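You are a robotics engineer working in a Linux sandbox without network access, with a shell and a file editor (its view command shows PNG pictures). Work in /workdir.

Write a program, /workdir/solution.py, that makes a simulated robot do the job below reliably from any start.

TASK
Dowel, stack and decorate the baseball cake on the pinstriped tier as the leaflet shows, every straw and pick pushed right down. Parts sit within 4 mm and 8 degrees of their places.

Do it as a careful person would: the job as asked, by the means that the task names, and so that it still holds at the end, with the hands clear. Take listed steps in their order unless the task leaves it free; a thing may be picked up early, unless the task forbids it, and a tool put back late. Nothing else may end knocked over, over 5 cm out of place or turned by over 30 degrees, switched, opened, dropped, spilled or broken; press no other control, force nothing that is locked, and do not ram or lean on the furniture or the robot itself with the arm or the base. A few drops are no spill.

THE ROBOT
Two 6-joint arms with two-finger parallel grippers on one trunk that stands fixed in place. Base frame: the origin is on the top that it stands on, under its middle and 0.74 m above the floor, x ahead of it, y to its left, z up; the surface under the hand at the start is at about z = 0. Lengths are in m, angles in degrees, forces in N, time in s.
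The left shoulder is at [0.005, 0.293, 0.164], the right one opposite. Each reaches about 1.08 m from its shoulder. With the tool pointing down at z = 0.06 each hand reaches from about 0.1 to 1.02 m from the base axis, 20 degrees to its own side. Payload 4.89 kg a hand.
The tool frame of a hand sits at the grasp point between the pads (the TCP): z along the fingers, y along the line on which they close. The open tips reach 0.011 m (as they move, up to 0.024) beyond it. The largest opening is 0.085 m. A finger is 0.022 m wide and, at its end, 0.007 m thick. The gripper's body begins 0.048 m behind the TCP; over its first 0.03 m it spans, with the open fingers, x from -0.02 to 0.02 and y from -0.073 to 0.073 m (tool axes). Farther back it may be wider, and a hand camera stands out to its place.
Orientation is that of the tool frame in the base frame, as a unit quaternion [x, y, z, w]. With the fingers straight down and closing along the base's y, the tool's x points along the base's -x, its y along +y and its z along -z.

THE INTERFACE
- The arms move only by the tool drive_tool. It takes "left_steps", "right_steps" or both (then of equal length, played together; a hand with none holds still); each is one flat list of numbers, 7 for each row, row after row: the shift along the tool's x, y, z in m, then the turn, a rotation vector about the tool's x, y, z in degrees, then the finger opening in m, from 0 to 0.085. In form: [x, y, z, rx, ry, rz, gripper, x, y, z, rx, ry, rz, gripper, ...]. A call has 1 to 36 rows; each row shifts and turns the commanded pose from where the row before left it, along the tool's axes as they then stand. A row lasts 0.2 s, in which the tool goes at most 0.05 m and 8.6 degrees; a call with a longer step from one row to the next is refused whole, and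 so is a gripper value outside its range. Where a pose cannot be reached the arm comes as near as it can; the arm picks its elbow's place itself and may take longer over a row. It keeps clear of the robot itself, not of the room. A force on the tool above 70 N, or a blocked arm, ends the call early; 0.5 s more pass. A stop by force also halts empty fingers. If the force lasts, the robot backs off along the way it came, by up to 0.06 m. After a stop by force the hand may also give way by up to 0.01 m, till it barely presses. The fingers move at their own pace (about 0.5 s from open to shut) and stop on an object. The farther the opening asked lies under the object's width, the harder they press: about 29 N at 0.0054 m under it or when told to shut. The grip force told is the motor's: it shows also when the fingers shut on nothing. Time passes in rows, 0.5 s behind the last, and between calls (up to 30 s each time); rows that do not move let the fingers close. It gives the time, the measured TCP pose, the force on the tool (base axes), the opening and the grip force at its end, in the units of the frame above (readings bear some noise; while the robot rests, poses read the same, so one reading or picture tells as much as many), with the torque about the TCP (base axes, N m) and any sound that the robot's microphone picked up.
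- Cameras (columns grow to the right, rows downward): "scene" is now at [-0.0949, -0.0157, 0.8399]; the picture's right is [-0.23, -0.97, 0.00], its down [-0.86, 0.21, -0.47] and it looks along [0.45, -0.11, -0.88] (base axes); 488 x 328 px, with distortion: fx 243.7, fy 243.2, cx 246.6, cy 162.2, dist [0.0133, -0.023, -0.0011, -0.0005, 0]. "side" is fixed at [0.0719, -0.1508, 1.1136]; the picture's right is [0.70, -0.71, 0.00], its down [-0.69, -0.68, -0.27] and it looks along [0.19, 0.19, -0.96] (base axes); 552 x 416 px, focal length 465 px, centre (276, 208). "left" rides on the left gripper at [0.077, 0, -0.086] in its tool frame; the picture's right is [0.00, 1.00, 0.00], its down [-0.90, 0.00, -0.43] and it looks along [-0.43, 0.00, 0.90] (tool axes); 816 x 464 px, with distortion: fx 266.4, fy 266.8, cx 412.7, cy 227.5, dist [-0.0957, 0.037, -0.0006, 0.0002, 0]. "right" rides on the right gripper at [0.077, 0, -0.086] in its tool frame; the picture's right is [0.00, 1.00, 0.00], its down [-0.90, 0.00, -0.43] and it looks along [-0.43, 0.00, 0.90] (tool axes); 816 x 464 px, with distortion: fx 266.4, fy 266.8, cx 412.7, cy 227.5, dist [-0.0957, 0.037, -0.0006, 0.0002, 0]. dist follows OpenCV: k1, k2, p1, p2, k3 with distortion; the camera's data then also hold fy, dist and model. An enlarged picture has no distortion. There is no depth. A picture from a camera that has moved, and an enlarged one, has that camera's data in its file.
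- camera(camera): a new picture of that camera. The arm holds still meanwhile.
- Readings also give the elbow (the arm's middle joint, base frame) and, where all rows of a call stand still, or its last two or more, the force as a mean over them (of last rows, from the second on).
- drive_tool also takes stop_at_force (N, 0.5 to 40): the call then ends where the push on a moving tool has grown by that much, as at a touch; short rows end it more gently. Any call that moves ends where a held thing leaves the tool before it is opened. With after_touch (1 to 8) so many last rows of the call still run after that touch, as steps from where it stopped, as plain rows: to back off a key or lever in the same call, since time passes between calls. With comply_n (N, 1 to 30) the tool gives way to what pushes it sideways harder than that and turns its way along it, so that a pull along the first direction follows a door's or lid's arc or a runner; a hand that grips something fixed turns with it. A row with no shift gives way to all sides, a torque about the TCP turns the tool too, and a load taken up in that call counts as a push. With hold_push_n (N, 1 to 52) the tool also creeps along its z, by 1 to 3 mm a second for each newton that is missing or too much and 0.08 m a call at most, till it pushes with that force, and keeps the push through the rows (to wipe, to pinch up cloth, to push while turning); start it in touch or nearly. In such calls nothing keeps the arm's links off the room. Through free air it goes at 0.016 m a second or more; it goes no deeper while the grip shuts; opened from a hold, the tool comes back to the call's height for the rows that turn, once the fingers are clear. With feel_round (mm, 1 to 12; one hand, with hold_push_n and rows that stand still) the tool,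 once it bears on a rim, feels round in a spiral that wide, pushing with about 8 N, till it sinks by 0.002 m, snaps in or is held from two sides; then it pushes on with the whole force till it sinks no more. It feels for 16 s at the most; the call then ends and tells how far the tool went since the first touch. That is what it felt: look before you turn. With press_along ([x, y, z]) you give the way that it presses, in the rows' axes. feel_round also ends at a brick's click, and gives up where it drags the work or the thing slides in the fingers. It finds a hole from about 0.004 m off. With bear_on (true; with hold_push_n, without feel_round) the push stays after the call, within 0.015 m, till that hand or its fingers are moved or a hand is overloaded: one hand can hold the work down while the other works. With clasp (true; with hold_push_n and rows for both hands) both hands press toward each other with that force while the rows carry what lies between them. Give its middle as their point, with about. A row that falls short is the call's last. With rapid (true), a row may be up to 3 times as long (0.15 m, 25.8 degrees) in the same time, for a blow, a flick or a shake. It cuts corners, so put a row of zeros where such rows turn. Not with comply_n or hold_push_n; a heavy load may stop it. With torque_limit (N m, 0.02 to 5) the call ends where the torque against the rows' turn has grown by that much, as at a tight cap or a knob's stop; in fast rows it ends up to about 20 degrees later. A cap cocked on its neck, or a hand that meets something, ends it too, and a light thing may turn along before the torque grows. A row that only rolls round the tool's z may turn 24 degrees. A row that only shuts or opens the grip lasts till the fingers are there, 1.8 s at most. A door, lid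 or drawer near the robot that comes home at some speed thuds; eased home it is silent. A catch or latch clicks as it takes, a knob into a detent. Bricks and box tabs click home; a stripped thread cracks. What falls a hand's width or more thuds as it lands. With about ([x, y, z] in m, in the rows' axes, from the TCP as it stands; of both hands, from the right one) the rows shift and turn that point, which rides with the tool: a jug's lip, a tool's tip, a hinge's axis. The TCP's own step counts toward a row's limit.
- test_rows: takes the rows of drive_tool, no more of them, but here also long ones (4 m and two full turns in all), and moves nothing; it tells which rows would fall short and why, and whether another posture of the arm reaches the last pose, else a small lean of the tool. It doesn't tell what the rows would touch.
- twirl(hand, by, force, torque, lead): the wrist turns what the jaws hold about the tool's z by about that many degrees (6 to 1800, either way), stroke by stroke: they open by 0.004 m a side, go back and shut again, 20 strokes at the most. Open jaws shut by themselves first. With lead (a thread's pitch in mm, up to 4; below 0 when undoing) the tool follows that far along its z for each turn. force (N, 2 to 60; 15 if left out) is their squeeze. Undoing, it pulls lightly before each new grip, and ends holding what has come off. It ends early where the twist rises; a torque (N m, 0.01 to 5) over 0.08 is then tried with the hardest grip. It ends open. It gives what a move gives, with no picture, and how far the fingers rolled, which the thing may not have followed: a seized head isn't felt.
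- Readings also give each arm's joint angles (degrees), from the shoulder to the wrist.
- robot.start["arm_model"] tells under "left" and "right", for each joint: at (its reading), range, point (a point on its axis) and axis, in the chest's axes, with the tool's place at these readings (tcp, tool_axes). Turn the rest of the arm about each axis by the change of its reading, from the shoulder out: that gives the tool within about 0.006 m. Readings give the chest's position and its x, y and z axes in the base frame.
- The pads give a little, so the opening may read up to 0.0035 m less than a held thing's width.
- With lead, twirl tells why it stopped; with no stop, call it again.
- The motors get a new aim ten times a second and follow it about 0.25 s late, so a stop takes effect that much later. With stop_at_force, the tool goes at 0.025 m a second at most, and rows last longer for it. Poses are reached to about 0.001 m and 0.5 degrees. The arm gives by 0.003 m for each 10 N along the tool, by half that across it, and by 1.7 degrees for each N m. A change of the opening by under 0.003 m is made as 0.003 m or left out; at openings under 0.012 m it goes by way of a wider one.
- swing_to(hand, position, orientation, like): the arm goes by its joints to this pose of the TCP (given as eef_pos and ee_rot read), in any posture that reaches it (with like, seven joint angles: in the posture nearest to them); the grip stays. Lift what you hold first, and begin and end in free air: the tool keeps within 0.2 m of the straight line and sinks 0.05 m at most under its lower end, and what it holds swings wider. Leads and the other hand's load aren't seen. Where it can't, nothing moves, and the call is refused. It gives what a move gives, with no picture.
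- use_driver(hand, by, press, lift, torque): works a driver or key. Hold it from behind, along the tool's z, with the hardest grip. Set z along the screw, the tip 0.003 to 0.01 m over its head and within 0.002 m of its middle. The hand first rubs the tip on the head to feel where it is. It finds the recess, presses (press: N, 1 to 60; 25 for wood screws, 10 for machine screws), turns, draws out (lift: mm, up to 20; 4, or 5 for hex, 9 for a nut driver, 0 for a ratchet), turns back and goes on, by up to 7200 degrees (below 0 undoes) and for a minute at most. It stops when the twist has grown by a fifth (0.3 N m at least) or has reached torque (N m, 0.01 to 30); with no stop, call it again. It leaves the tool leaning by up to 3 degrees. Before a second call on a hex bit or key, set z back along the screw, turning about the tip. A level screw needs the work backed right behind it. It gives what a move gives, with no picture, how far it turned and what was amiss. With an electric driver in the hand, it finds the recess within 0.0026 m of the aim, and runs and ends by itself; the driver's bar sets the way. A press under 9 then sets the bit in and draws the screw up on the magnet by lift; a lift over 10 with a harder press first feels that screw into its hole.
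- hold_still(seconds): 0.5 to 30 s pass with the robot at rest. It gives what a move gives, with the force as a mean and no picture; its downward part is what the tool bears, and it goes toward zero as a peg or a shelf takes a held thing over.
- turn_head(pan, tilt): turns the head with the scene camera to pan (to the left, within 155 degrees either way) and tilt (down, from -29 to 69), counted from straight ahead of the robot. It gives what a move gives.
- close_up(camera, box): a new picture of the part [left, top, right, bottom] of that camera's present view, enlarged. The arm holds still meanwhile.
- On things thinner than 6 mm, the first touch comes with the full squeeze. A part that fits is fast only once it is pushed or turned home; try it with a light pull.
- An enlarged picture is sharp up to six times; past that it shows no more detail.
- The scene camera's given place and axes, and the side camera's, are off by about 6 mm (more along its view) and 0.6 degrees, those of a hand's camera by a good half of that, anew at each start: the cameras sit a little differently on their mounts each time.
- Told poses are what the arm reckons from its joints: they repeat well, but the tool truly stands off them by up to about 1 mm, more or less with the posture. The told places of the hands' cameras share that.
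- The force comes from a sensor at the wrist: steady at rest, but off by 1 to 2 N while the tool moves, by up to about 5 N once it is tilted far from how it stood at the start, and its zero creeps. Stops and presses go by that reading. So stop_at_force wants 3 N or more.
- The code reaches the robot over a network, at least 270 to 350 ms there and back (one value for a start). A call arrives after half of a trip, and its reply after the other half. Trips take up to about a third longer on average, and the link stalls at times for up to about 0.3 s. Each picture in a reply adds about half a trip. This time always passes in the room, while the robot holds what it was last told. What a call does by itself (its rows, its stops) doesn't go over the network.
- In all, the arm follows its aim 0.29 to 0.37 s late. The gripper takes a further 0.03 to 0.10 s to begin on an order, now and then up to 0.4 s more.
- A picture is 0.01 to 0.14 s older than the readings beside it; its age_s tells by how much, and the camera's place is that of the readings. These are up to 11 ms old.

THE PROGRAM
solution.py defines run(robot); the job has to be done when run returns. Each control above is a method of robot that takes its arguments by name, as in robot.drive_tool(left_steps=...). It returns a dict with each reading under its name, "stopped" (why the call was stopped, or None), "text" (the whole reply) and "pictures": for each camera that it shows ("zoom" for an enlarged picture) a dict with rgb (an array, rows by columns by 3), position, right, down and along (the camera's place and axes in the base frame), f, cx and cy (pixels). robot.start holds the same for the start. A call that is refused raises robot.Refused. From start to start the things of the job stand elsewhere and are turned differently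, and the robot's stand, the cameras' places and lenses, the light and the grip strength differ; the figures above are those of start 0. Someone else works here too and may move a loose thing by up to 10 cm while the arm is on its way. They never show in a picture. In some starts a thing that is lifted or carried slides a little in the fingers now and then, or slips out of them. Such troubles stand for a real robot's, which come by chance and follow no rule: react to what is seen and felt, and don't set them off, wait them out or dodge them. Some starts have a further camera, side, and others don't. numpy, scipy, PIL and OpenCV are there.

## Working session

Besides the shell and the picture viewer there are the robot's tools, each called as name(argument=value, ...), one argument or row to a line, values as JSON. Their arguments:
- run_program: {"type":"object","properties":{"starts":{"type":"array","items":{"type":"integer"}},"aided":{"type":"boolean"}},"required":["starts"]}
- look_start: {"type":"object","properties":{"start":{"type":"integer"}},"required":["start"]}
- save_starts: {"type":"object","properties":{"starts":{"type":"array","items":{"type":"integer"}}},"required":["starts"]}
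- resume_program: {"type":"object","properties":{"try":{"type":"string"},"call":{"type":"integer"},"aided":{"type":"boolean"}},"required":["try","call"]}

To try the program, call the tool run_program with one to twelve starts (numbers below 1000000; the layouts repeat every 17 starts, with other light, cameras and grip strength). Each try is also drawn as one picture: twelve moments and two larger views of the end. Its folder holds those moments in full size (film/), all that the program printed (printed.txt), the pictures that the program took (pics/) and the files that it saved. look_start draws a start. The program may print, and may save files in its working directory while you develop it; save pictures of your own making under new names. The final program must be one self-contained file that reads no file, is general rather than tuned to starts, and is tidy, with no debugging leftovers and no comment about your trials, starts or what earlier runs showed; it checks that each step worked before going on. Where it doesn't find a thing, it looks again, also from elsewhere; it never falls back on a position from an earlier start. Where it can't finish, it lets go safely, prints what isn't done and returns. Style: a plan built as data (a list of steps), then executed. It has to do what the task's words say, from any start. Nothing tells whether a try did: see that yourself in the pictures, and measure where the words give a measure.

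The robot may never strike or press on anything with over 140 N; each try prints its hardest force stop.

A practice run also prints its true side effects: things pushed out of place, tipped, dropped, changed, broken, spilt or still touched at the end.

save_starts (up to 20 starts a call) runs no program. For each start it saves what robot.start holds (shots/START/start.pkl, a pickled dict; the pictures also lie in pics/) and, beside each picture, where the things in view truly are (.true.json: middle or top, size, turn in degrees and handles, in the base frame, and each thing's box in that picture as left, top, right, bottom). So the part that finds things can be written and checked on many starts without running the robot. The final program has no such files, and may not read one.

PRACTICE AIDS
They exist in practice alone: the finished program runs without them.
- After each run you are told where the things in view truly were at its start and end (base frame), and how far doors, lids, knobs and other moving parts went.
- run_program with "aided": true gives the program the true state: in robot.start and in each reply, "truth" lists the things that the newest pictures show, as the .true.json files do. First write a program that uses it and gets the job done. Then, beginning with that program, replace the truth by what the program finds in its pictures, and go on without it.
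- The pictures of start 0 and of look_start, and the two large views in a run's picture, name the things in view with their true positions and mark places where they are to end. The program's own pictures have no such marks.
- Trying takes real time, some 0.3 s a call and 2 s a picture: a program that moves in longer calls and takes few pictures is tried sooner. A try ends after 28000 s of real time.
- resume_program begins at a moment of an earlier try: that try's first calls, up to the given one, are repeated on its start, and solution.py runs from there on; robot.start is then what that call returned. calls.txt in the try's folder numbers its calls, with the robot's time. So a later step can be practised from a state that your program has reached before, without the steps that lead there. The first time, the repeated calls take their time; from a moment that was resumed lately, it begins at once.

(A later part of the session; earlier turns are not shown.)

```bash
cd /workdir; cat src/p4_view.py src/p5_find.py
```

```text
# ---------------------------------------------------------------- cameras

CAMERA_AXES = np.array([[0.0, 1.0, 0.0], [-0.902, 0.0, -0.432], [-0.432, 0.0, 0.902]])
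CLEAR_RAY = np.array([-np.sin(np.radians(10)), 0.0, np.cos(np.radians(10))])
TONES = np.array([[1 / 3, 1 / 3, 1 / 3], [1, 0, -1], [-0.5, 1, -0.5]], np.float32)
LIGHT, WARM, GREEN = range(3)


class View:
    """A hand camera's picture, with its geometry corrected by what is known of the mount."""

    def __init__(self, picture, hand):
        self.rgb = np.ascontiguousarray(picture['rgb'])
        self.focus = np.array([picture['f'], picture.get('fy', picture['f'])], float)
        self.middle = np.array([picture['cx'], picture['cy']], float)
        self.lens = np.array(picture.get('dist', np.zeros(5)), float)
        self.told = (np.array(picture['position'], float),
                     np.array([picture['right'], picture['down'], picture['along']], float))
        self.tcp, self.name = hand.position, hand.name  # dev
        self.tool, self.grey = hand.axes, hand.grey
        self.remount(hand.mount)

    @cached_property
    def _logs(self):
        return np.log(cv2.GaussianBlur(self.rgb.astype(np.float32), (0, 0), 0.7) + 10) @ TONES.T

    def measure_grey(self):
        """The tones of the bench, from a wide picture's part that is clear of the fingers."""
        return np.median(self._logs[:len(self.rgb) * 5 // 9], axis=(0, 1))

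    @cached_property
    def tones(self):
        """Brightness, warmth and greenness, as log ratios to the bench's grey."""
        return self._logs - self.grey

    def slopes(self, blur):
        """How the tones change to the right and downward, over one blur width."""
        smooth = cv2.GaussianBlur(self.tones * np.float32([1, 1, 1.5]), (0, 0), blur)
        return [slope * blur for slope in np.gradient(smooth, axis=(1, 0))]

    def remount(self, mount):
        """Applies a shift (m) and a turn (rad) of the camera, both in the tool's axes."""
        self.origin = self.told[0] + self.tool @ mount[:3]
        self.axes = self.told[1] @ Rotation.from_rotvec(self.tool @ mount[3:]).as_matrix().T

    def project(self, points):
        local = (np.asarray(points, float) - self.origin) @ self.axes.T
        flat = local[..., :2] / np.maximum(local[..., 2:], 1e-3)
        square = np.minimum((flat ** 2).sum(-1, keepdims=True), 4.0)
        return self.middle + self.focus * flat * (1 + self.lens[0] * square + self.lens[1] * square ** 2)

    def rays(self, pixels):
        bent = flat = (np.asarray(pixels, float) - self.middle) / self.focus
        for _ in range(8):
            square = (flat ** 2).sum(-1, keepdims=True)
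            flat = bent / (1 + self.lens[0] * square + self.lens[1] * square ** 2)
        return flat @ self.axes[:2] + self.axes[2]

    def on_level(self, pixels, z):
        rays = self.rays(pixels)
        return self.origin + rays * (z - self.origin[2]) / rays[..., 2:]

    def pixel_size(self, point):
        return float((point - self.origin) @ self.axes[2] / self.focus[0])

    def holds(self, points, border=2):
        pixels = self.project(points)
        return ((pixels >= border) & (pixels < np.array(self.rgb.shape[1::-1]) - border)).all(-1)

    def clear_of_fingers(self, points):
        local = (points - self.origin) @ self.tool
        return local[..., 0] > -0.66 * local[..., 2]

    def sample(self, image, points):
        """The values of an image of this view where the points appear."""
        pixels = self.project(points).astype(np.float32)
        flat = pixels.reshape(-1, 2)
        table = np.resize(flat, (len(flat) // 1000 + 1, 1000, 2))
        values = cv2.remap(image, table, None, cv2.INTER_LINEAR, borderMode=cv2.BORDER_REPLICATE)
        return values.reshape(-1, *image.shape[2:])[:len(flat)].reshape(*pixels.shape[:-1], *image.shape[2:])


def picture(hand):
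    return View(hand.rig.call('camera', camera=hand.name)['pictures'][hand.name], hand)


def close_up(hand, points, margin):
    """An enlarged picture that holds the points and `margin` metres around them."""
    lens = hand.rig.lenses[hand.name]
    axes = CAMERA_AXES @ hand.axes.T
    wide = View(dict(lens, position=hand.position + hand.axes @ CAMERA,
                     right=axes[0], down=axes[1], along=axes[2]), hand)
    points = np.atleast_2d(points)
    pixels, pad = wide.project(points), margin / wide.pixel_size(points.mean(0))
    low, high = pixels.min(0) - pad, pixels.max(0) + pad
    size = np.array(wide.rgb.shape[1::-1], float)
    box = size * np.clip(((high - low) / size).max(), 1 / 6, 1)
    corner = np.clip((low + high - box) / 2, 0, size - box)
    return zoom(hand, [*corner, *(corner + box)])


def zoom(hand, box):
    reply = hand.rig.call('close_up', camera=hand.name, box=[int(round(v)) for v in box])
    return View(reply['pictures']['zoom'], hand)


def viewpoint(hand, target, distance, yaws, tilts, ignore, partner):
    """The cheapest posture that has the target in the part of the picture clear of the fingers."""
    best = (np.inf, None)
    for rank, tilt in enumerate(tilts):
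        if best[0] <= rank:
            break
        offset = -fingers_down(0, tilt) @ (CAMERA + distance * CLEAR_RAY)
        visit = Visit(target + offset[2] * UP, 0.0, hand.opening, [target], aside=offset[0], unseen=ignore)
        axes = np.array([fingers_down(yaw, tilt) for yaw in yaws])
        joints = visit.postures(hand.arm, axes)[:, 0]
        cost = visit.costs(hand, axes, partner) + rank + np.nan_to_num(abs(joints - hand.joints)).max(1) / 100
        if cost.min() < best[0]:
            best = (cost.min(), joints[cost.argmin()])
    return best


def go_and_look(hands, target, distance, yaws=ROUND_YAWS, tilts=(10, 20, 0, 30, -10, 42, -22), ignore=()):
    """Takes one of the hands to where its camera sees the target; gives that hand."""
    options = [(*viewpoint(hand, target, distance, yaws, tilts, ignore, False), hand) for hand in hands]
    for cost, joints, hand in sorted(options, key=lambda option: option[0] + 6 * option[2].arm.distance(target)):
        if np.isfinite(cost):
            hand.partner.make_way(np.linspace(hand.joints, joints, 8))
            cost, joints = viewpoint(hand, target, distance, yaws, tilts, ignore, True)
        if np.isfinite(cost):
            hand.travel(joints)
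            return hand
    raise Trouble('no camera can get there')


# ---------------------------------------------------------------- finding things

SURE = {'base': 0.7, 'grass': 0.5, 'ball': 0.65, 'rack': 0.45}
YAW_SEARCH = {'base': (360, 2), 'grass': (120, 4), 'ball': (180, 6), 'rack': (180, 2)}
BORDER = ([(x, y) for x in np.linspace(-0.9, 0.9, 10) for y in (1, -1)]
          + [(x, y) for x in (1, -1) for y in np.linspace(-0.8, 0.8, 6)])


def ramp(value, low, high):
    return np.clip((value - low) / (high - low), 0, 1)


def on_ball(arc, side, outward=0.0):
    """A point by one of the ball's two seams, `arc` degrees from the top toward the front."""
    latitude = np.radians(24 + arc ** 2 / 550) + outward / BALL_RADIUS
    arc = np.radians(arc)
    return BALL_MIDDLE * UP + (BALL_RADIUS + 0.0005) * np.array(
        [np.cos(latitude) * np.sin(arc), side * np.sin(latitude), np.cos(latitude) * np.cos(arc)])


def dark_spots(view, point, size):
    """How much darker each pixel is than the surroundings of a spot of this size."""
    pixels = size / view.pixel_size(point)
    shrink = min(1.0, 15 / pixels)
    light = view.tones[..., LIGHT]
    small = cv2.resize(light, None, fx=shrink, fy=shrink, interpolation=cv2.INTER_AREA)
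    kernel = cv2.getStructuringElement(cv2.MORPH_ELLIPSE, (int(pixels * shrink) | 1,) * 2)
    around = cv2.resize(cv2.morphologyEx(small, cv2.MORPH_CLOSE, kernel), light.shape[::-1])
    return ramp(around - light, 0.08, 0.45)


def redness(view, point, blur):
    """How much redder each pixel is than the ball's icing around it."""
    green, pixel = view.tones[..., GREEN], view.pixel_size(point)
    around = cv2.blur(np.clip(green, -0.02, 0.05), (int(0.02 / pixel),) * 2)
    return ramp(around - cv2.GaussianBlur(green, (0, 0), max(blur / pixel - 0.7, 0.3)), 0.005, 0.00006 / blur + 0.01)


def probes(view, kind, middle, stacked):
    """What a thing looks like: (image, heights, points in its frame, weight).

    The least of the image's values at those heights counts, as a mean over the points."""
    light, warm, green = np.moveaxis(view.tones, -1, 0)
    if kind == 'rack':
        wood = ramp(np.hypot(warm, green), 0.15, 0.33) * (warm > -0.2) * (green < 0.45)
        inside, outside = ([(x * (RACK_SIZE[0] / 2 + gap), y * (RACK_SIZE[1] / 2 + gap)) for x, y in BORDER]
                           for gap in (-0.004, 0.005))
        spine = [(x, 0) for x in np.linspace(-0.08, 0.08, 9)]
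        return [(wood, (0, RACK_TOP), inside, 0.7), (wood, (RACK_TOP,), spine, 0.3),
                (wood, (0, RACK_TOP), outside, -0.8)]
    top = TOPS[kind]
    dark = dark_spots(view, middle + top * UP, 0.024)
    if kind == 'grass':
        plain = 1 - ramp(green, 0.25, 0.45) * (1 - dark)
        holes = GRASS_HOLES + ([] if stacked or middle[2] > 0 else [np.zeros(3)])
        return [(np.maximum(dark, plain), (top,), holes, 1),
                (plain, (top,), ring(0.05, range(0, 360, 30)), -1),
                (plain, (top,), ring(0.03, (0, 120, 240)) + ring(0.016, range(0, 360, 60)), -1)]
    plain = 1 - ramp(np.hypot(warm - 0.12, green), 0.4, 0.25) * ramp(light, -0.7, -0.4) * (1 - dark)
    if kind == 'base':
        between = ring(0.086, (16, -16, 48, -48, 80, -80, 105, -105, 150, -150, 180))
        found = [(dark, (top,), CANDLE_HOLES + PENNANT_HOLES, 1 if stacked else 0.6),
                 (plain, (top,), between, -1)]
        return found if stacked else found + [(dark, (top,), STRAW_HOLES + [np.zeros(3)], 0.4),
                                              (plain, (top,), ring(0.062, range(0, 360, 30)), -0.5)]
    red = redness(view, middle + top * UP, 0.002)
    found = [(dark, (top,), [np.zeros(3)], 0.3), (plain, (top,), ring(0.01, range(0, 360, 45)), -0.5)]
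    for arc in (5, 16, 27, 38):
        for outward, weight in ((0, 0.175), (0.01, -0.08), (-0.01, -0.08)):
            points = [on_ball(way * arc, side, outward) for way in (1, -1) for side in (1, -1)]
            found.append((red if weight > 0 else np.maximum(red, plain), (points[0][2],), points, weight))
    return found


def search(view, kind, middle, reach, stacked=False, count=1):
    """The best matches for a thing within `reach` of a place, as (score, thing)."""
    step = 0.002
    pad = int(0.115 / step)
    size = (np.broadcast_to(reach, 2) / step).astype(int)
    xs, ys = (step * np.arange(-n - pad, n + pad + 1) for n in size)
    grid = middle + np.stack([*np.meshgrid(xs, ys, indexing='ij'), np.zeros((len(xs), len(ys)))], -1)
    layers = []
    for image, heights, points, weight in probes(view, kind, middle, stacked):
        level = np.min([view.sample(np.float32(image), grid + z * UP) * view.holds(grid + z * UP)
                        for z in heights], axis=0)
        layers.append((cv2.GaussianBlur(level, (0, 0), 0.6) * np.float32(weight / len(points)),
                       np.array(points)[:, :2]))
    rows, columns = 2 * size + 1
    best, best_yaw = np.full((rows, columns), -np.inf, np.float32), np.zeros((rows, columns))
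    for yaw in range(0, *YAW_SEARCH[kind]):
        total = np.zeros((rows, columns), np.float32)
        for level, points in layers:
            for i, j in np.rint(points @ turn('z', yaw)[:2, :2].T / step).astype(int) + pad:
                total += level[i:i + rows, j:j + columns]
        best_yaw[total > best] = yaw
        best = np.maximum(best, total)
    found = []
    for _ in range(count):
        i, j = np.unravel_index(best.argmax(), best.shape)
        found.append((float(best[i, j]), Thing(kind, grid[i + pad, j + pad], best_yaw[i, j])))
        best[max(i - 35, 0):i + 35, max(j - 35, 0):j + 35] = -np.inf
    return found


# ---------------------------------------------------------------- measuring by edges

@dataclass
class Outline:
    """Points on edges of a thing, the edges' directions there, and their weights."""
    points: np.ndarray
    tangents: np.ndarray
    weights: np.ndarray


def joined(*outlines):
    return Outline(*map(np.concatenate, zip(*map(astuple, outlines))))


def arc(centre, radius, angles=range(0, 360, 12), weight=1.0):
    spokes = np.array(ring(1.0, angles))
    return Outline(centre + radius * spokes, np.cross(UP, spokes), np.full(len(spokes), weight / len(spokes)))


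def edge(start, end, count=20, weight=1.0):
    return Outline(np.linspace(start, end, count + 2)[1:-1], np.tile(unit(end - start), (count, 1)),
                   np.full(count, weight / count))


class Edges:
    """Scores outlines against a picture."""

    def __init__(self, view, point, blur):
        self.view = view
        self.slopes = view.slopes(max(blur / view.pixel_size(point), 0.6))

    def score(self, outline, shifts=np.zeros((1, 1, 3))):
        """How well the outline lies on edges (0 to 1) after each set of shifts of its points."""
        view, points = self.view, outline.points + shifts
        along = unit(view.project(outline.points + 1e-4 * outline.tangents) - view.project(outline.points))
        right, down = (view.sample(slope, points) for slope in self.slopes)
        across = np.linalg.norm(right * along[:, 1:] - down * along[:, :1], axis=-1)
        lengthwise = np.linalg.norm(right * along[:, :1] + down * along[:, 1:], axis=-1)
        strength = np.sqrt(np.minimum(across, 0.5)) * 2 * np.maximum(across - lengthwise, 0) / (across + 0.01)
        return (strength * view.holds(points)) @ outline.weights / outline.weights.sum()

    def slide(self, outline, reach, step, axes=np.eye(3)[:2]):
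        """The shift along the axes that fits the outline best, and its score."""
        centre = np.zeros(3)
        for reach, step in ((reach, step), (step, step / 4)):
            ticks = np.arange(-reach, reach + step / 2, step)
            shifts = centre + np.array(list(itertools.product(ticks, repeat=len(axes)))) @ axes
            scores = self.score(outline, shifts[:, None])
            centre = shifts[scores.argmax()]
        return centre, float(scores.max())


def hole_outline(centre, radius):
    return joined(arc(centre, radius + CHAMFER), arc(centre - CHAMFER * UP, radius))


def holes_of(kind):
    """A tier's holes as (place in its frame, radius)."""
    if kind == 'base':
        return ([(hole, WIDE_HOLE) for hole in STRAW_HOLES]
                + [(hole, NARROW_HOLE) for hole in CANDLE_HOLES + PENNANT_HOLES])
    return [(hole, WIDE_HOLE) for hole in GRASS_HOLES] if kind == 'grass' else [(np.zeros(3), NARROW_HOLE)]


def sight_holes(view, tier, reach=0.004):
    """The tier's holes that the picture shows, as (place in its frame, place seen)."""
    top = TOPS[tier.kind]
    edges, seen = Edges(view, tier.point((0, 0, top)), 0.0003), []
    for local, radius in holes_of(tier.kind):
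        expected = tier.point(local, top)
        if view.holds(expected, 10):
            shift, score = edges.slide(hole_outline(expected, radius), reach, 0.0004)
            if score > 0.3:
                seen.append((local, expected + shift))
    return seen


def fit_tier(view, tier, reach=0.004):
    """The tier as the holes in the picture place it, or None; a single hole keeps the yaw."""
    seen = sight_holes(view, tier, reach)
    while len(seen) >= min(3, len(holes_of(tier.kind))):
        local, found = (np.array(points) @ [1, 1j, 0] for points in zip(*seen))
        twist = np.vdot(local - local.mean(), found - found.mean()) or np.exp(1j * np.radians(tier.yaw))
        centres = found - local * twist / abs(twist)
        errors = abs(centres - centres.mean())
        if errors.max() < 0.001:
            foot = np.array([centres.mean().real, centres.mean().imag, tier.foot[2]])
            return replace(tier, foot=foot, yaw=float(np.angle(twist, deg=True)))
        del seen[errors.argmax()]
    return None


def fit_ball_yaw(view, ball):
    """The ball's yaw, from its stitches: they are chevrons that all point to its back."""
    red = np.float32(redness(view, ball.point((0, 0, BALL_TOP)), 0.0005))
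    stitches = np.array([on_ball(-5.0 + 10.55 * index + 1.35 * abs(arm), side, arm * 0.001)
                         for index in range(-3, 5) for side in (1, -1) for arm in (-2.2, -1.2, 1.2, 2.2)])
    yaws = ball.yaw + np.r_[np.arange(-8, 8, 0.5), np.arange(172, 188, 0.5)]
    scores = np.array([view.sample(red, ball.foot + stitches @ turn('z', yaw).T).mean() for yaw in yaws])
    return yaws[scores.argmax()]


def rack_outline(view, rack):
    corners = [rack.point((x * RACK_SIZE[0] / 2, y * RACK_SIZE[1] / 2, 0))
               for x, y in ((1, 1), (-1, 1), (-1, -1), (1, -1), (1, 1))]
    sides = list(zip(corners, corners[1:]))
    return joined(*(edge(a + RACK_TOP * UP, b + RACK_TOP * UP) for a, b in sides),
                  *(edge(a, b) for a, b in sides if np.cross(b - a, view.origin - a)[2] < 0))


def fit_rack(view, rack):
    """The rack as the edges of its top place it."""
    edges, fits = Edges(view, rack.foot, 0.0008), []
    for yaw in rack.yaw + np.arange(-4, 4.1, 0.5):
        shift, score = edges.slide(rack_outline(view, replace(rack, yaw=yaw)), 0.006, 0.001)
        fits.append((score, yaw, tuple(rack.foot + shift)))
    _, yaw, foot = max(fits)
    return replace(rack, foot=np.array(foot), yaw=yaw)


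def colour_of(kind, tones):
    """How well the tones fit the colour of a kind of stick."""
    _, warm, green = np.moveaxis(tones, -1, 0)
    if kind == 'long straw':
        return ramp(warm, 0.25, -0.3)
    if kind in ('short straw', 'red pennant'):
        return ramp(green, -0.08, -0.3) * ramp(warm, *((1.0, 0.7) if kind == 'short straw' else (0.4, 0.7)))
    if kind == 'rod':
        return ramp(abs(warm - 0.45), 0.3, 0.15) * ramp(green, 0.04, 0.07)
    if kind == 'candle':
        return ramp(warm, 0.6, 0.9) * ramp(abs(green - 0.07), 0.2, 0.12)
    return ramp(warm, 0.5, 0.8) * ramp(green, 0.13, 0.28)


def likeness(views, stick):
    """How well the pictures show the stick's colour where the stick would be."""
    points = np.array([stick.point(local) for local in STICKS[stick.kind].coloured])
    points = points + np.array([np.zeros(3)] + ring(0.0025, range(0, 360, 60)))[:, None]
    values = [colour_of(stick.kind, view.sample(view.tones, points)).mean(1).max()
              for view in views if view.holds(points).all()]
    return np.mean(values) if values else 0.0


def read_rack(views, rack, kinds):
    """Deals the kinds out to the rack's slots by their colours; gives the fit and the sticks."""
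    def best(kind, slot):
        yaws = rack.yaw + np.arange(0, STICKS[kind].flat or 1, 90)
        options = [Thing(kind, rack.point(slot, STICKS[kind].racked), yaw, rack) for yaw in yaws]
        return max(((likeness(views, stick), stick) for stick in options), key=lambda pair: pair[0])

    table = {kind: [best(kind, slot) for slot in SLOTS] for kind in set(kinds)}
    scores = np.array([[score for score, _ in table[kind]] for kind in kinds])
    rows, slots = linear_sum_assignment(-scores)
    return scores[rows, slots].mean(), [table[kinds[row]][slot][1] for row, slot in zip(rows, slots)]


def fit_mount(views, base):
    """How a hand's camera sits on its mount, from pictures of the base tier's holes."""
    sightings = []
    for view in views:
        score, tier = search(view, 'base', base.foot, 0.03)[0]
        seen = sight_holes(view, tier) if score > SURE['base'] else []
        if len(seen) >= 5:
            sightings.append((view, np.array([local for local, _ in seen]),
                              view.project([place for _, place in seen])))
    if len(sightings) < len(views) - 1:
        return None

    def errors(guess):
        tier, out = Thing('base', at_height(guess[6:8], 0), np.degrees(guess[8])), []
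        for view, holes, pixels in sightings:
            view.remount(guess[:6])
            places = tier.foot + holes @ turn('z', tier.yaw).T
            out.append((view.on_level(pixels, BASE_TOP) - places)[:, :2].ravel() / 0.0003)
        return np.concatenate(out + [guess[:3] / 0.004, guess[3:6] / 0.006])

    fit = least_squares(errors, np.r_[np.zeros(6), base.foot[:2], np.radians(base.yaw)], x_scale=0.001)
    return fit.x[:6] if np.std(fit.fun[:-6]) < 1.5 else None


def shaft(view, top, radius, low, high, weight):
    """Both sides of an upright cylinder, between two heights counted from `top`."""
    side = radius * unit(np.cross(UP, top - view.origin))
    return joined(*(edge(top + low * UP + way * side, top + high * UP + way * side, 12, weight / 2)
                    for way in (1, -1)))


def head_outline(view, stick):
    """The edges around a stick's upper end."""
    top = stick.point((0, 0, STICKS[stick.kind].length))
    far = heading(top - view.origin) + np.arange(-80, 81, 10)
    if 'straw' in stick.kind:
        return joined(arc(top, 0.006), arc(top, 0.0052, weight=0.6), shaft(view, top, 0.006, -0.022, 0, 1))
    if stick.kind == 'rod':
        return joined(arc(top, 0.0037, weight=1.5), shaft(view, top, 0.006, -0.04, -0.006, 1))
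    if stick.kind == 'candle':
        return joined(arc(top, 0.0045, weight=0.7), arc(top - 0.004 * UP, 0.0064, far),
                      shaft(view, top, 0.0064, -0.026, -0.004, 1))
    if stick.kind != 'star':
        flag = [edge(stick.point((0.004, y, 0.134)), stick.point((0.03, y, 0.127)), 8, 0.2)
                for y in (0.0013, -0.0013)]
        return joined(arc(top, 0.003, weight=1.5), shaft(view, top, 0.003, -0.03, 0, 1), *flag)
    rim = [(radius * np.sin(angle), 0.06 + radius * np.cos(angle))
           for radius, angle in zip((0.022, 0.0095) * 3, np.radians(np.arange(-72, 73, 36)))]
    faces = [[stick.point((x, y, z)) for x, z in rim] for y in (0.004, -0.004)]
    return joined(*(edge(a, b, 6, 2) for a, b in list(zip(*faces))[::2]),
                  *(edge(a, b, 6) for face in faces for a, b in zip(face, face[1:])))


def fit_stick(view, stick, reach=0.008):
    """The stick as its upper end in a close picture places it, and how sure that is."""
    outline = head_outline(view, stick)
    shift, score = Edges(view, outline.points[0], 0.0003).slide(outline, reach, 0.0004)
    return replace(stick, foot=stick.foot + shift), score


def fit_tip(view, tip, radius, reach=0.006):
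    """Where the lower end of a held stick is, taking its height as known; None if it is unclear."""
    edges = Edges(view, tip, 0.0002)
    away = unit(at_height(tip - view.origin, 0))
    side = np.cross(UP, away)
    shift, score = edges.slide(shaft(view, tip, radius, 0.006, 0.024, 1), reach, 0.0002, side[None])
    ticks = np.arange(reach, -reach, -0.0001)
    end = arc(tip + shift, radius, heading(-away) + np.arange(-50, 51, 5))
    scores = edges.score(end, np.outer(ticks, away)[:, None])
    peaks = find_peaks(scores, height=max(0.15, 0.3 * scores.max()), prominence=0.1, distance=8)[0]
    note('tip', round(score, 2), [(round(ticks[i] * 1000, 1), round(scores[i], 2)) for i in peaks], round(shift @ side * 1000, 1))  # dev
    if score < 0.15 or not len(peaks):
        return None
    return tip + shift + ticks[peaks[0]] * away


def fit_hole(view, hole, radius, tip, stem, reach=0.005):
    """Where a hole is that a held stick partly hides; None if it is unclear."""
    outline = hole_outline(hole, radius)
    rays = view.origin - outline.points
    shaft_points = outline.points + rays / rays[:, 2:] * np.linspace(0, 0.05, 50)[:, None, None] \
        + rays / rays[:, 2:] * (tip[2] - hole[2])
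    hidden = (np.linalg.norm((shaft_points - tip)[..., :2], axis=-1) < stem + 0.0005).any(0)
    outline.weights = outline.weights * np.where(hidden, 0.05, 1)
    shift, score = Edges(view, hole, 0.0003).slide(outline, reach, 0.0004)
    note('hole', round(score, 2), (shift[:2] * 1000).round(1), round(hidden.mean(), 2))  # dev
    return hole + shift if score > 0.4 else None


def straw_pride(view, straw):
    """How far a straw stands out of its hole, by how far its colour reaches; None if it is not there."""
    ray = straw.top - view.origin
    away, spans = unit(at_height(ray, 0)), np.arange(0.002, 0.024, 0.0002)
    points = straw.top + np.outer(spans, away)[:, None] + np.outer((-0.001, 0, 0.001), np.cross(UP, away))
    coloured = colour_of(straw.kind, view.sample(view.tones, points)).mean(1) > 0.5
    if coloured.sum() < 3:
        return None
    return (spans[coloured][-1] - STICKS[straw.kind].stem) * -ray[2] / (ray @ away)


def first_line(views, outline, axis, reach):
    """How far a straight outline goes along an axis till it lies on an edge, or None."""
    ticks = np.arange(0, reach, 0.002)
    shifts = np.outer(ticks, axis)[:, None]
    scores = np.max([Edges(view, outline.points.mean(0) + axis * reach / 2, 0.0015).score(outline, shifts)
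                     * view.clear_of_fingers(outline.points + shifts).mean(1) for view in views], axis=0)
    peaks = find_peaks(scores, height=max(0.12, 0.55 * scores.max()))[0]
    note('line', axis, [(round(ticks[i], 3), round(scores[i], 2)) for i in peaks])  # dev
    return ticks[peaks[0]] if len(peaks) else None
```

```bash
cd /workdir; cat src/p6_survey.py src/p7_sticks.py
```

```text
# ---------------------------------------------------------------- the survey

LOOK = {'base': (0.27, 0.125), 'grass': (0.22, 0.075), 'ball': (0.2, 0.06), 'rack': (0.3, 0.125)}
HINT = {'base': 0.7, 'grass': 0.3, 'ball': 0.41, 'rack': 0.5}


def glance(rig):
    """Wide pictures of the bench, for which the hands only rise and tilt."""
    views = [View(rig.lenses[hand.name], hand) for hand in rig.hands]
    moves = {}
    for hand in rig.hands:
        wrist = at_height(hand.position - Arm.TOOL * hand.axes[:, 2], 0.62)
        axes = fingers_down(180, np.clip(100 * (wrist[0] - 0.34), -20, 32))
        joints = hand.arm.solve(wrist + Arm.TOOL * axes[:, 2], axes)[0]
        if np.isfinite(joints).all():
            rows = hand.along([hand.joints, joints])
            moves[hand] = rows + rows[-1:] * 2
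    if moves:
        rig.drive(moves)
    for hand in rig.hands:
        view = picture(hand)
        keepv(view, 'glance_' + hand.name)  # dev
        view.grey = hand.grey = view.measure_grey()
        views[rig.hands.index(hand)].grey = hand.grey
        views.append(view)
    return views


def candidates(rig, views, kind):
    """Likely places of a kind of thing in wide pictures, where nothing else is known to stand."""
    found = [match for view in views for match in
             search(view, kind, np.array([0.38, view.origin[1], 0]), (0.3, 0.46), count=3)]
    taken = [thing for thing in rig.things if thing.kind in TOPS]
    kept = []
    for score, thing in sorted(found, key=lambda match: -match[0]):
        if score > HINT[kind] and all(apart(thing.foot, other.foot) > 0.08 + 0.06 * (other.kind == 'base')
                                      for other in taken + kept):
            kept.append(thing)
    return kept


def add_findings(rig, views):
    """Adds what the pictures show of the things that are not known yet."""
    for kind in ('base', 'grass'):
        if not rig.all(kind):
            rig.things += candidates(rig, views, kind)[:1]
    wanted = [kinds for kinds in RACKS if not rig.all(kinds[0])]
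    for rack in candidates(rig, views, 'rack') if wanted else []:
        for kinds in wanted:
            fit, sticks = max((read_rack([view], rack, kinds) for view in views), key=lambda read: read[0])
            if fit > 0.7 and not rig.all(kinds[0]):
                rig.things += [rack, *sticks]
    if not rig.all('ball'):
        rig.things += candidates(rig, views, 'ball')[:1]
    bound_room(rig)


def bound_room(rig):
    """Counts the bench beyond the things of the job as taken."""
    room, points = rig.room, []
    for thing in rig.things:
        points += [(x + r, y + r) for x, y, r, *_ in thing.posts() if thing.kind != 'ball']
    if points:
        far, left = np.max(points, axis=0)
        room.leaflet_foot, room.neighbour = far + 0.002, left + 0.025
        room.leaflet_end = min(thing.foot[1] for thing in rig.things if thing.kind in TOPS) + 0.08


def missing(rig):
    return [kind for kind in (*TOPS, RACKS[0][0], RACKS[1][0]) if not rig.all(kind)]


def other_viewpoints(rig, around):
    """Wide pictures from one place after another, the nearest first."""
    spots = [np.array([x, y, 0.05]) for x in (0.28, 0.48) for y in np.arange(-0.75, 0.4, 0.22)
             if rig.room.right_wall + 0.1 < y]
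    for spot in sorted(spots, key=lambda spot: apart(spot, around)):
        try:
            hand = go_and_look(rig.hands, spot, 0.42, ignore=rig.things)
        except Trouble:
            continue
        yield picture(hand)


def find_wall(rig, views):
    start = min([rig.right.position[1]] + [thing.foot[1] for thing in rig.things]) - 0.03
    gap = first_line(views, edge(np.array([0.2, start, 0]), np.array([0.45, start, 0]), 40),
                     np.array([0.0, -1.0, 0.0]), 0.45)
    rig.room.right_wall = start - (0.06 if gap is None else gap - 0.015)


def find_leaflet(rig):
    """Moves the limits of the free bench out to the leaflet's foot and its right end."""
    room, base = rig.room, rig.the('base')
    hand = go_and_look(rig.hands, np.array([room.leaflet_foot + 0.03, base.foot[1], 0.03]), 0.4,
                       yaws=np.arange(150.0, 211, 10), ignore=rig.things)
    view = picture(hand)
    keepv(view, 'leaflet')  # dev
    start = np.array([room.leaflet_foot - 0.01, base.foot[1], 0])
    gap = first_line([view], edge(start, start + [0, 0.25, 0], 40), np.array([1.0, 0.0, 0.0]), 0.2)
    if gap is not None:
        room.leaflet_foot = start[0] + gap - 0.003
        start = np.array([start[0] + gap, base.foot[1] - 0.13, 0])
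        gap = first_line([view], edge(start, start + [0.035, 0, 0.07], 30), np.array([0.0, 1.0, 0.0]), 0.13)
        room.leaflet_end = start[1] + (gap or 0) - 0.01


def calibrate(hand):
    """Finds how the hand's camera sits, from the base tier's holes as seen from three sides."""
    base, views = hand.rig.the('base'), []
    for yaw, distance, tilts in ((180, 0.33, (0, 10, 20, -10)), (60, 0.22, (20, 10, 30, 0)),
                                 (300, 0.22, (10, 20, 0, 30))):
        go_and_look([hand], base.top, distance, yaw + np.arange(-40.0, 41, 10), tilts)
        views.append(close_up(hand, base.top, 0.115))
        keepv(views[-1], 'cal_' + hand.name)  # dev
    mount = fit_mount(views, base)
    if mount is None:
        examine([hand], base)
        raise Trouble(f'the {hand.name} camera could not be checked against the base tier')
    hand.mount = mount
    note('mount', hand.name, (mount[:3] * 1000).round(1), np.degrees(mount[3:]).round(2))  # dev


def measure(rig, view, thing, reach):
    """The thing as a picture places it within `reach` of where it was, or None."""
    stacked = any(rider.kind in TOPS for rider in rig.riders(thing))
    score, seen = search(view, thing.kind, thing.foot, reach, stacked)[0]
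    note('measure', thing.kind, round(score, 2), ((seen.foot - thing.foot)[:2] * 1000).round())  # dev
    if score < SURE[thing.kind]:
        return None
    seen.yaw = thing.yaw + wrap(seen.yaw - thing.yaw, YAW_SEARCH[thing.kind][0])
    if thing.kind == 'rack':
        return fit_rack(view, seen)
    seen = fit_tier(view, seen)
    if seen and thing.kind == 'ball':
        seen.yaw = fit_ball_yaw(view, seen)
    return seen


def relocate(rig, thing, hand):
    """Looks for a thing that is not where it was: from here, then from elsewhere."""
    views = itertools.chain([picture(hand)], other_viewpoints(rig, thing.foot))
    stacked = any(rider.kind in TOPS for rider in rig.riders(thing))
    others = [other for other in rig.things if other is not thing and other.on is None]
    for view in itertools.islice(views, 6):
        keepv(view, 'relocate')  # dev
        for score, seen in search(view, thing.kind, thing.foot, 0.2, stacked, count=2):
            if score > HINT[thing.kind] and all(apart(seen.foot, other.foot) > 0.08 for other in others):
                seen.yaw = thing.yaw + wrap(seen.yaw - thing.yaw, YAW_SEARCH[thing.kind][0])
                rig.shift(thing, seen)
                return
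    raise Trouble(f'the {thing.kind} cannot be found again')


def examine(hands, thing):
    """Takes a close look at a tier or a rack and notes where it stands; gives the picture."""
    rig, (distance, margin) = hands[0].rig, LOOK[thing.kind]
    for _ in range(3):
        hand = go_and_look(hands, thing.top, distance, ignore=[thing, *rig.riders(thing)])
        view = close_up(hand, thing.top, margin)
        keepv(view, 'examine_' + thing.kind)  # dev
        seen = measure(rig, view, thing, 0.025)
        if seen:
            rig.shift(thing, seen)
            return view
        relocate(rig, thing, hand)
    raise Trouble(f'the {thing.kind} cannot be made out')


def find_things(rig):
    views = glance(rig)
    add_findings(rig, views)
    find_wall(rig, views[1::2])
    if missing(rig):
        for view in other_viewpoints(rig, rig.right.position):
            add_findings(rig, [view])
            if not missing(rig):
                break
    note('found', *['%s %s %d' % (t.kind, t.foot[:2].round(3), t.yaw) for t in rig.things if t.kind in TOPS])  # dev
    if missing(rig):
        raise Trouble('not found: ' + ', '.join(missing(rig)))


def check_cameras(rig):
    for hand in rig.hands:
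        calibrate(hand)


def measure_things(rig):
    for thing in sorted((t for t in rig.things if t.kind in TOPS), key=lambda t: t.foot[1]):
        examine(rig.hands, thing)
    bound_room(rig)
    find_leaflet(rig)
    note('measured', *['%s %s %.1f' % (t.kind, t.foot[:2].round(4), t.yaw) for t in rig.things if t.kind in TOPS], rig.room)  # dev


# ---------------------------------------------------------------- straws, rod and picks

STICK_OPENING, STICK_PINCH, HOVER = 0.03, 0.005, 0.014
DITHER = [np.zeros(3)] * 2 + ring(0.0014, (0, 180, 90, 270)) + ring(0.0028, range(0, 360, 60))


@dataclass
class Seat:
    """Where a kind of stick belongs: a hole of a tier, and the stick's turn against the tier."""
    kind: str
    tier: str
    hole: np.ndarray
    turn: float = 0.0

    def mouth(self, rig):
        return rig.the(self.tier).point(self.hole, TOPS[self.tier])

    def yaw(self, rig):
        return rig.the(self.tier).yaw + self.turn

    def occupant(self, rig):
        return next((stick for stick in rig.all(self.kind, placed=True)
                     if apart(stick.foot, self.mouth(rig)) < 0.008), None)

    def fill(self, rig, stick):
        stick.foot = self.mouth(rig) - STICKS[self.kind].sink * UP
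        stick.on, stick.yaw = rig.the(self.tier), self.yaw(rig)


def stick_job(rig, seat, stick):
    kind, mouth = STICKS[stick.kind], seat.mouth(rig)
    pick = Visit(stick.foot + kind.grip * UP, max(RACK_TOP - kind.racked + 0.015, 0.045), STICK_OPENING,
                 [stick.top - 0.003 * UP], [stick])
    depth = min(kind.sink, kind.grip - finger_reach(0) - 0.002)
    place = Visit(mouth + (kind.grip - depth) * UP, depth + HOVER, kind.width + 0.012,
                  [mouth + 0.003 * UP], [stick], rig.the(seat.tier))
    if not kind.flat:
        return Job(pick, place)
    return Job(pick, place, stick.yaw + np.arange(180, 540, kind.flat),
               seat.yaw(rig) - stick.yaw + np.arange(0, 360, kind.flat))


def spare_sticks(rig, kind):
    """Those still in their rack, first the ones that are most in the right arm's way."""
    return sorted(rig.all(kind, placed=False), key=lambda stick: rig.right.arm.distance(stick.foot))


def rehearse_stick(rig, seat):
    for stick in spare_sticks(rig, seat.kind):
        if can_do(rig, stick_job(rig, seat, stick)):
            seat.fill(rig, stick)
            return True
    return False


def plan_stick(rig, seat):
    trouble = Trouble(f'no {seat.kind} is left')
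    for stick in spare_sticks(rig, seat.kind):
        try:
            return stick, choose_stance(rig, stick_job(rig, seat, stick))
        except Trouble as error:
            trouble = error
    raise trouble


def take_stick(stance, stick):
    """Draws the stick out of its rack."""
    hand, kind = stance.hand, STICKS[stick.kind]
    hand.opening = STICK_OPENING
    hand.travel(stance.picking[-1])
    view = close_up(hand, [stick.top, stick.top - 0.03 * UP], 0.035)
    seen, score = fit_stick(view, stick)
    keepv(view, 'pre_' + stick.kind, stick=stick.foot, yaw=stick.yaw, kind=stick.kind)  # dev
    note('pre', stick.kind, round(score, 2), round(likeness([view], seen), 2), ((seen.foot - stick.foot)[:2] * 1000).round(1))  # dev
    if score < 0.3 or likeness([view], seen) < 0.3:
        raise Trouble(f'the {stick.kind} is not where it was')
    stick.foot = seen.foot
    spot, above = stick.foot + kind.grip * UP, hand.position[2]
    hand.go(at_height(spot, above - 0.008), stance.pick_axes)
    touched = hand.feel(spot, stance.pick_axes, step=0.005, force=5)
    if not touched:
        hand.grip(kind.width - STICK_PINCH)
    note('grip', touched, hand.width, hand.squeeze)  # dev
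    if touched or not hand.gripping or abs(hand.width - kind.width) > 0.004:
        hand.release(STICK_OPENING)
        hand.go(at_height(hand.position, above))
        raise Trouble(f'the fingers have missed the {stick.kind}')
    hand.take(stick)
    hand.rise(stance.job.pick.rise, step=0.015)


def aim_stick(hand, mouth):
    """Looks at the held stick's end and at the hole; gives the hole as seen, or None."""
    stem, tip = STICKS[hand.held.kind].stem, hand.held_foot
    view = close_up(hand, [tip + 0.025 * UP, mouth], 0.018)
    keepv(view, 'aim_' + hand.held.kind, tip=tip, hole=mouth, kind=hand.held.kind)  # dev
    seen = fit_tip(view, tip, stem)
    if seen is not None:
        hand.note_foot(seen)
    return fit_hole(view, mouth, stem + 0.0003, hand.held_foot, stem)


def enter_hole(hand, axes, mouth):
    """Puts the held stick's end into a hole; gives the TCP's place with that end at the mouth."""
    for offset in DITHER:
        level = mouth + offset - axes @ hand.hold
        touched = (hand.feel(level + 0.007 * UP, axes, step=0.002)
                   or hand.feel(level - 0.004 * UP, axes, step=0.0007))
        note('entry', touched, ((hand.position - level) * 1000).round(1))  # dev
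        if not touched:
            return level
        hand.note_foot(at_height(hand.held_foot, mouth[2]))
        hand.rise(0.009, step=0.004)
        aim_stick(hand, mouth)
    raise Trouble(f'the {hand.held.kind} does not find its hole')


def push_home(hand, axes, level):
    """Pushes a pick down till it bottoms, and a straw as far as the fingers can follow it."""
    kind = STICKS[hand.held.kind]
    limit = kind.grip - finger_reach(0) - 0.002
    easy = limit if limit < kind.sink else kind.sink - 0.009
    hand.feel(level - easy * UP, axes, step=0.003, force=4)
    for force in (4, 5.5):
        if limit > kind.sink or level[2] - hand.position[2] < limit - 0.002:
            hand.feel(level - min(kind.sink + 0.008, limit) * UP, axes, force=force)
        depth = level[2] - hand.position[2]
        note('home', round(depth * 1000, 1), bool(hand.rig.state['stopped']))  # dev
        if depth > min(kind.sink, limit) - 0.007:
            return
    raise Trouble(f'the {hand.held.kind} does not go down')


def return_stick(stance):
    """Stands the held stick in its rack again."""
    hand, stick, place = stance.hand, stance.hand.held, stance.job.place
    if apart(hand.position, place.spot) < 0.01:
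        hand.go(at_height(hand.position, place.spot[2] + place.rise), step=0.008)
    hand.travel(stance.picking[-1])
    level = enter_hole(hand, stance.pick_axes, at_height(stick.foot, RACK_TOP))
    hand.feel(level + (stick.foot[2] - RACK_TOP) * UP, step=0.002, force=4)
    hand.release(STICK_OPENING)
    hand.rise(stance.job.pick.rise)


def insert_stick(stance, mouth):
    """Sets the held stick into a hole and lets go; gives where the hole was seen."""
    hand, axes = stance.hand, stance.place_axes
    hand.travel(stance.placing[-1])
    mouth = aim_stick(hand, mouth)
    if mouth is None:
        raise Trouble('the hole is not where it was')
    push_home(hand, axes, enter_hole(hand, axes, mouth))
    hand.release(STICKS[hand.held.kind].width + 0.012)
    return mouth


def press_straw(hand, straw):
    """Presses a straw flush with the shut finger tips."""
    above = hand.position
    hand.grip(0.004)
    flush = straw.top + finger_reach(0) * UP
    hand.feel(flush + 0.024 * UP, step=0.004)
    hand.feel(flush + 0.0005 * UP, force=5)
    hand.go(above)


def check_stick(hand, stick):
    """Makes sure by a close picture that the stick stands in its hole, and a straw flush."""
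    for _ in range(3):
        view = close_up(hand, [stick.top, stick.top - 0.02 * UP], 0.03)
        keepv(view, 'after_' + stick.kind, stick=stick.foot, yaw=stick.yaw, kind=stick.kind)  # dev
        if 'straw' in stick.kind:
            pride = straw_pride(view, stick)
            note('pride', pride)  # dev
            if pride is None:
                break
            if pride < 0.0025:
                return
            press_straw(hand, stick)
        else:
            seen, score = fit_stick(view, stick)
            note('stands', round(score, 2), round(likeness([view], seen), 2), ((seen.foot - stick.foot)[:2] * 1000).round(1))  # dev
            if score > 0.25 and likeness([view], seen) > 0.2:
                return
            break
    raise Trouble(f'the {stick.kind} is not seen to be home')


def set_stick(rig, seat):
    stick = seat.occupant(rig)
    if stick:
        hand = go_and_look(rig.hands, stick.top, 0.15, tilts=(20, 30, 10), ignore=rig.things)
        check_stick(hand, stick)
        return
    stick, stance = plan_stick(rig, seat)
    hand = stance.hand
    try:
        take_stick(stance, stick)
        mouth = insert_stick(stance, seat.mouth(rig))
    except Trouble:
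        if hand.held and hand.gripping:
            return_stick(stance)
        raise
    seat.fill(rig, stick)
    stick.foot = at_height(mouth, stick.foot[2])
    hand.rise(0.04)
    check_stick(hand, stick)
    note('true', brief(sorted(tr(rig, stick.kind.split()[-1]), key=lambda t: apart(t['centre'], mouth))[:1]), mouth)  # dev
```

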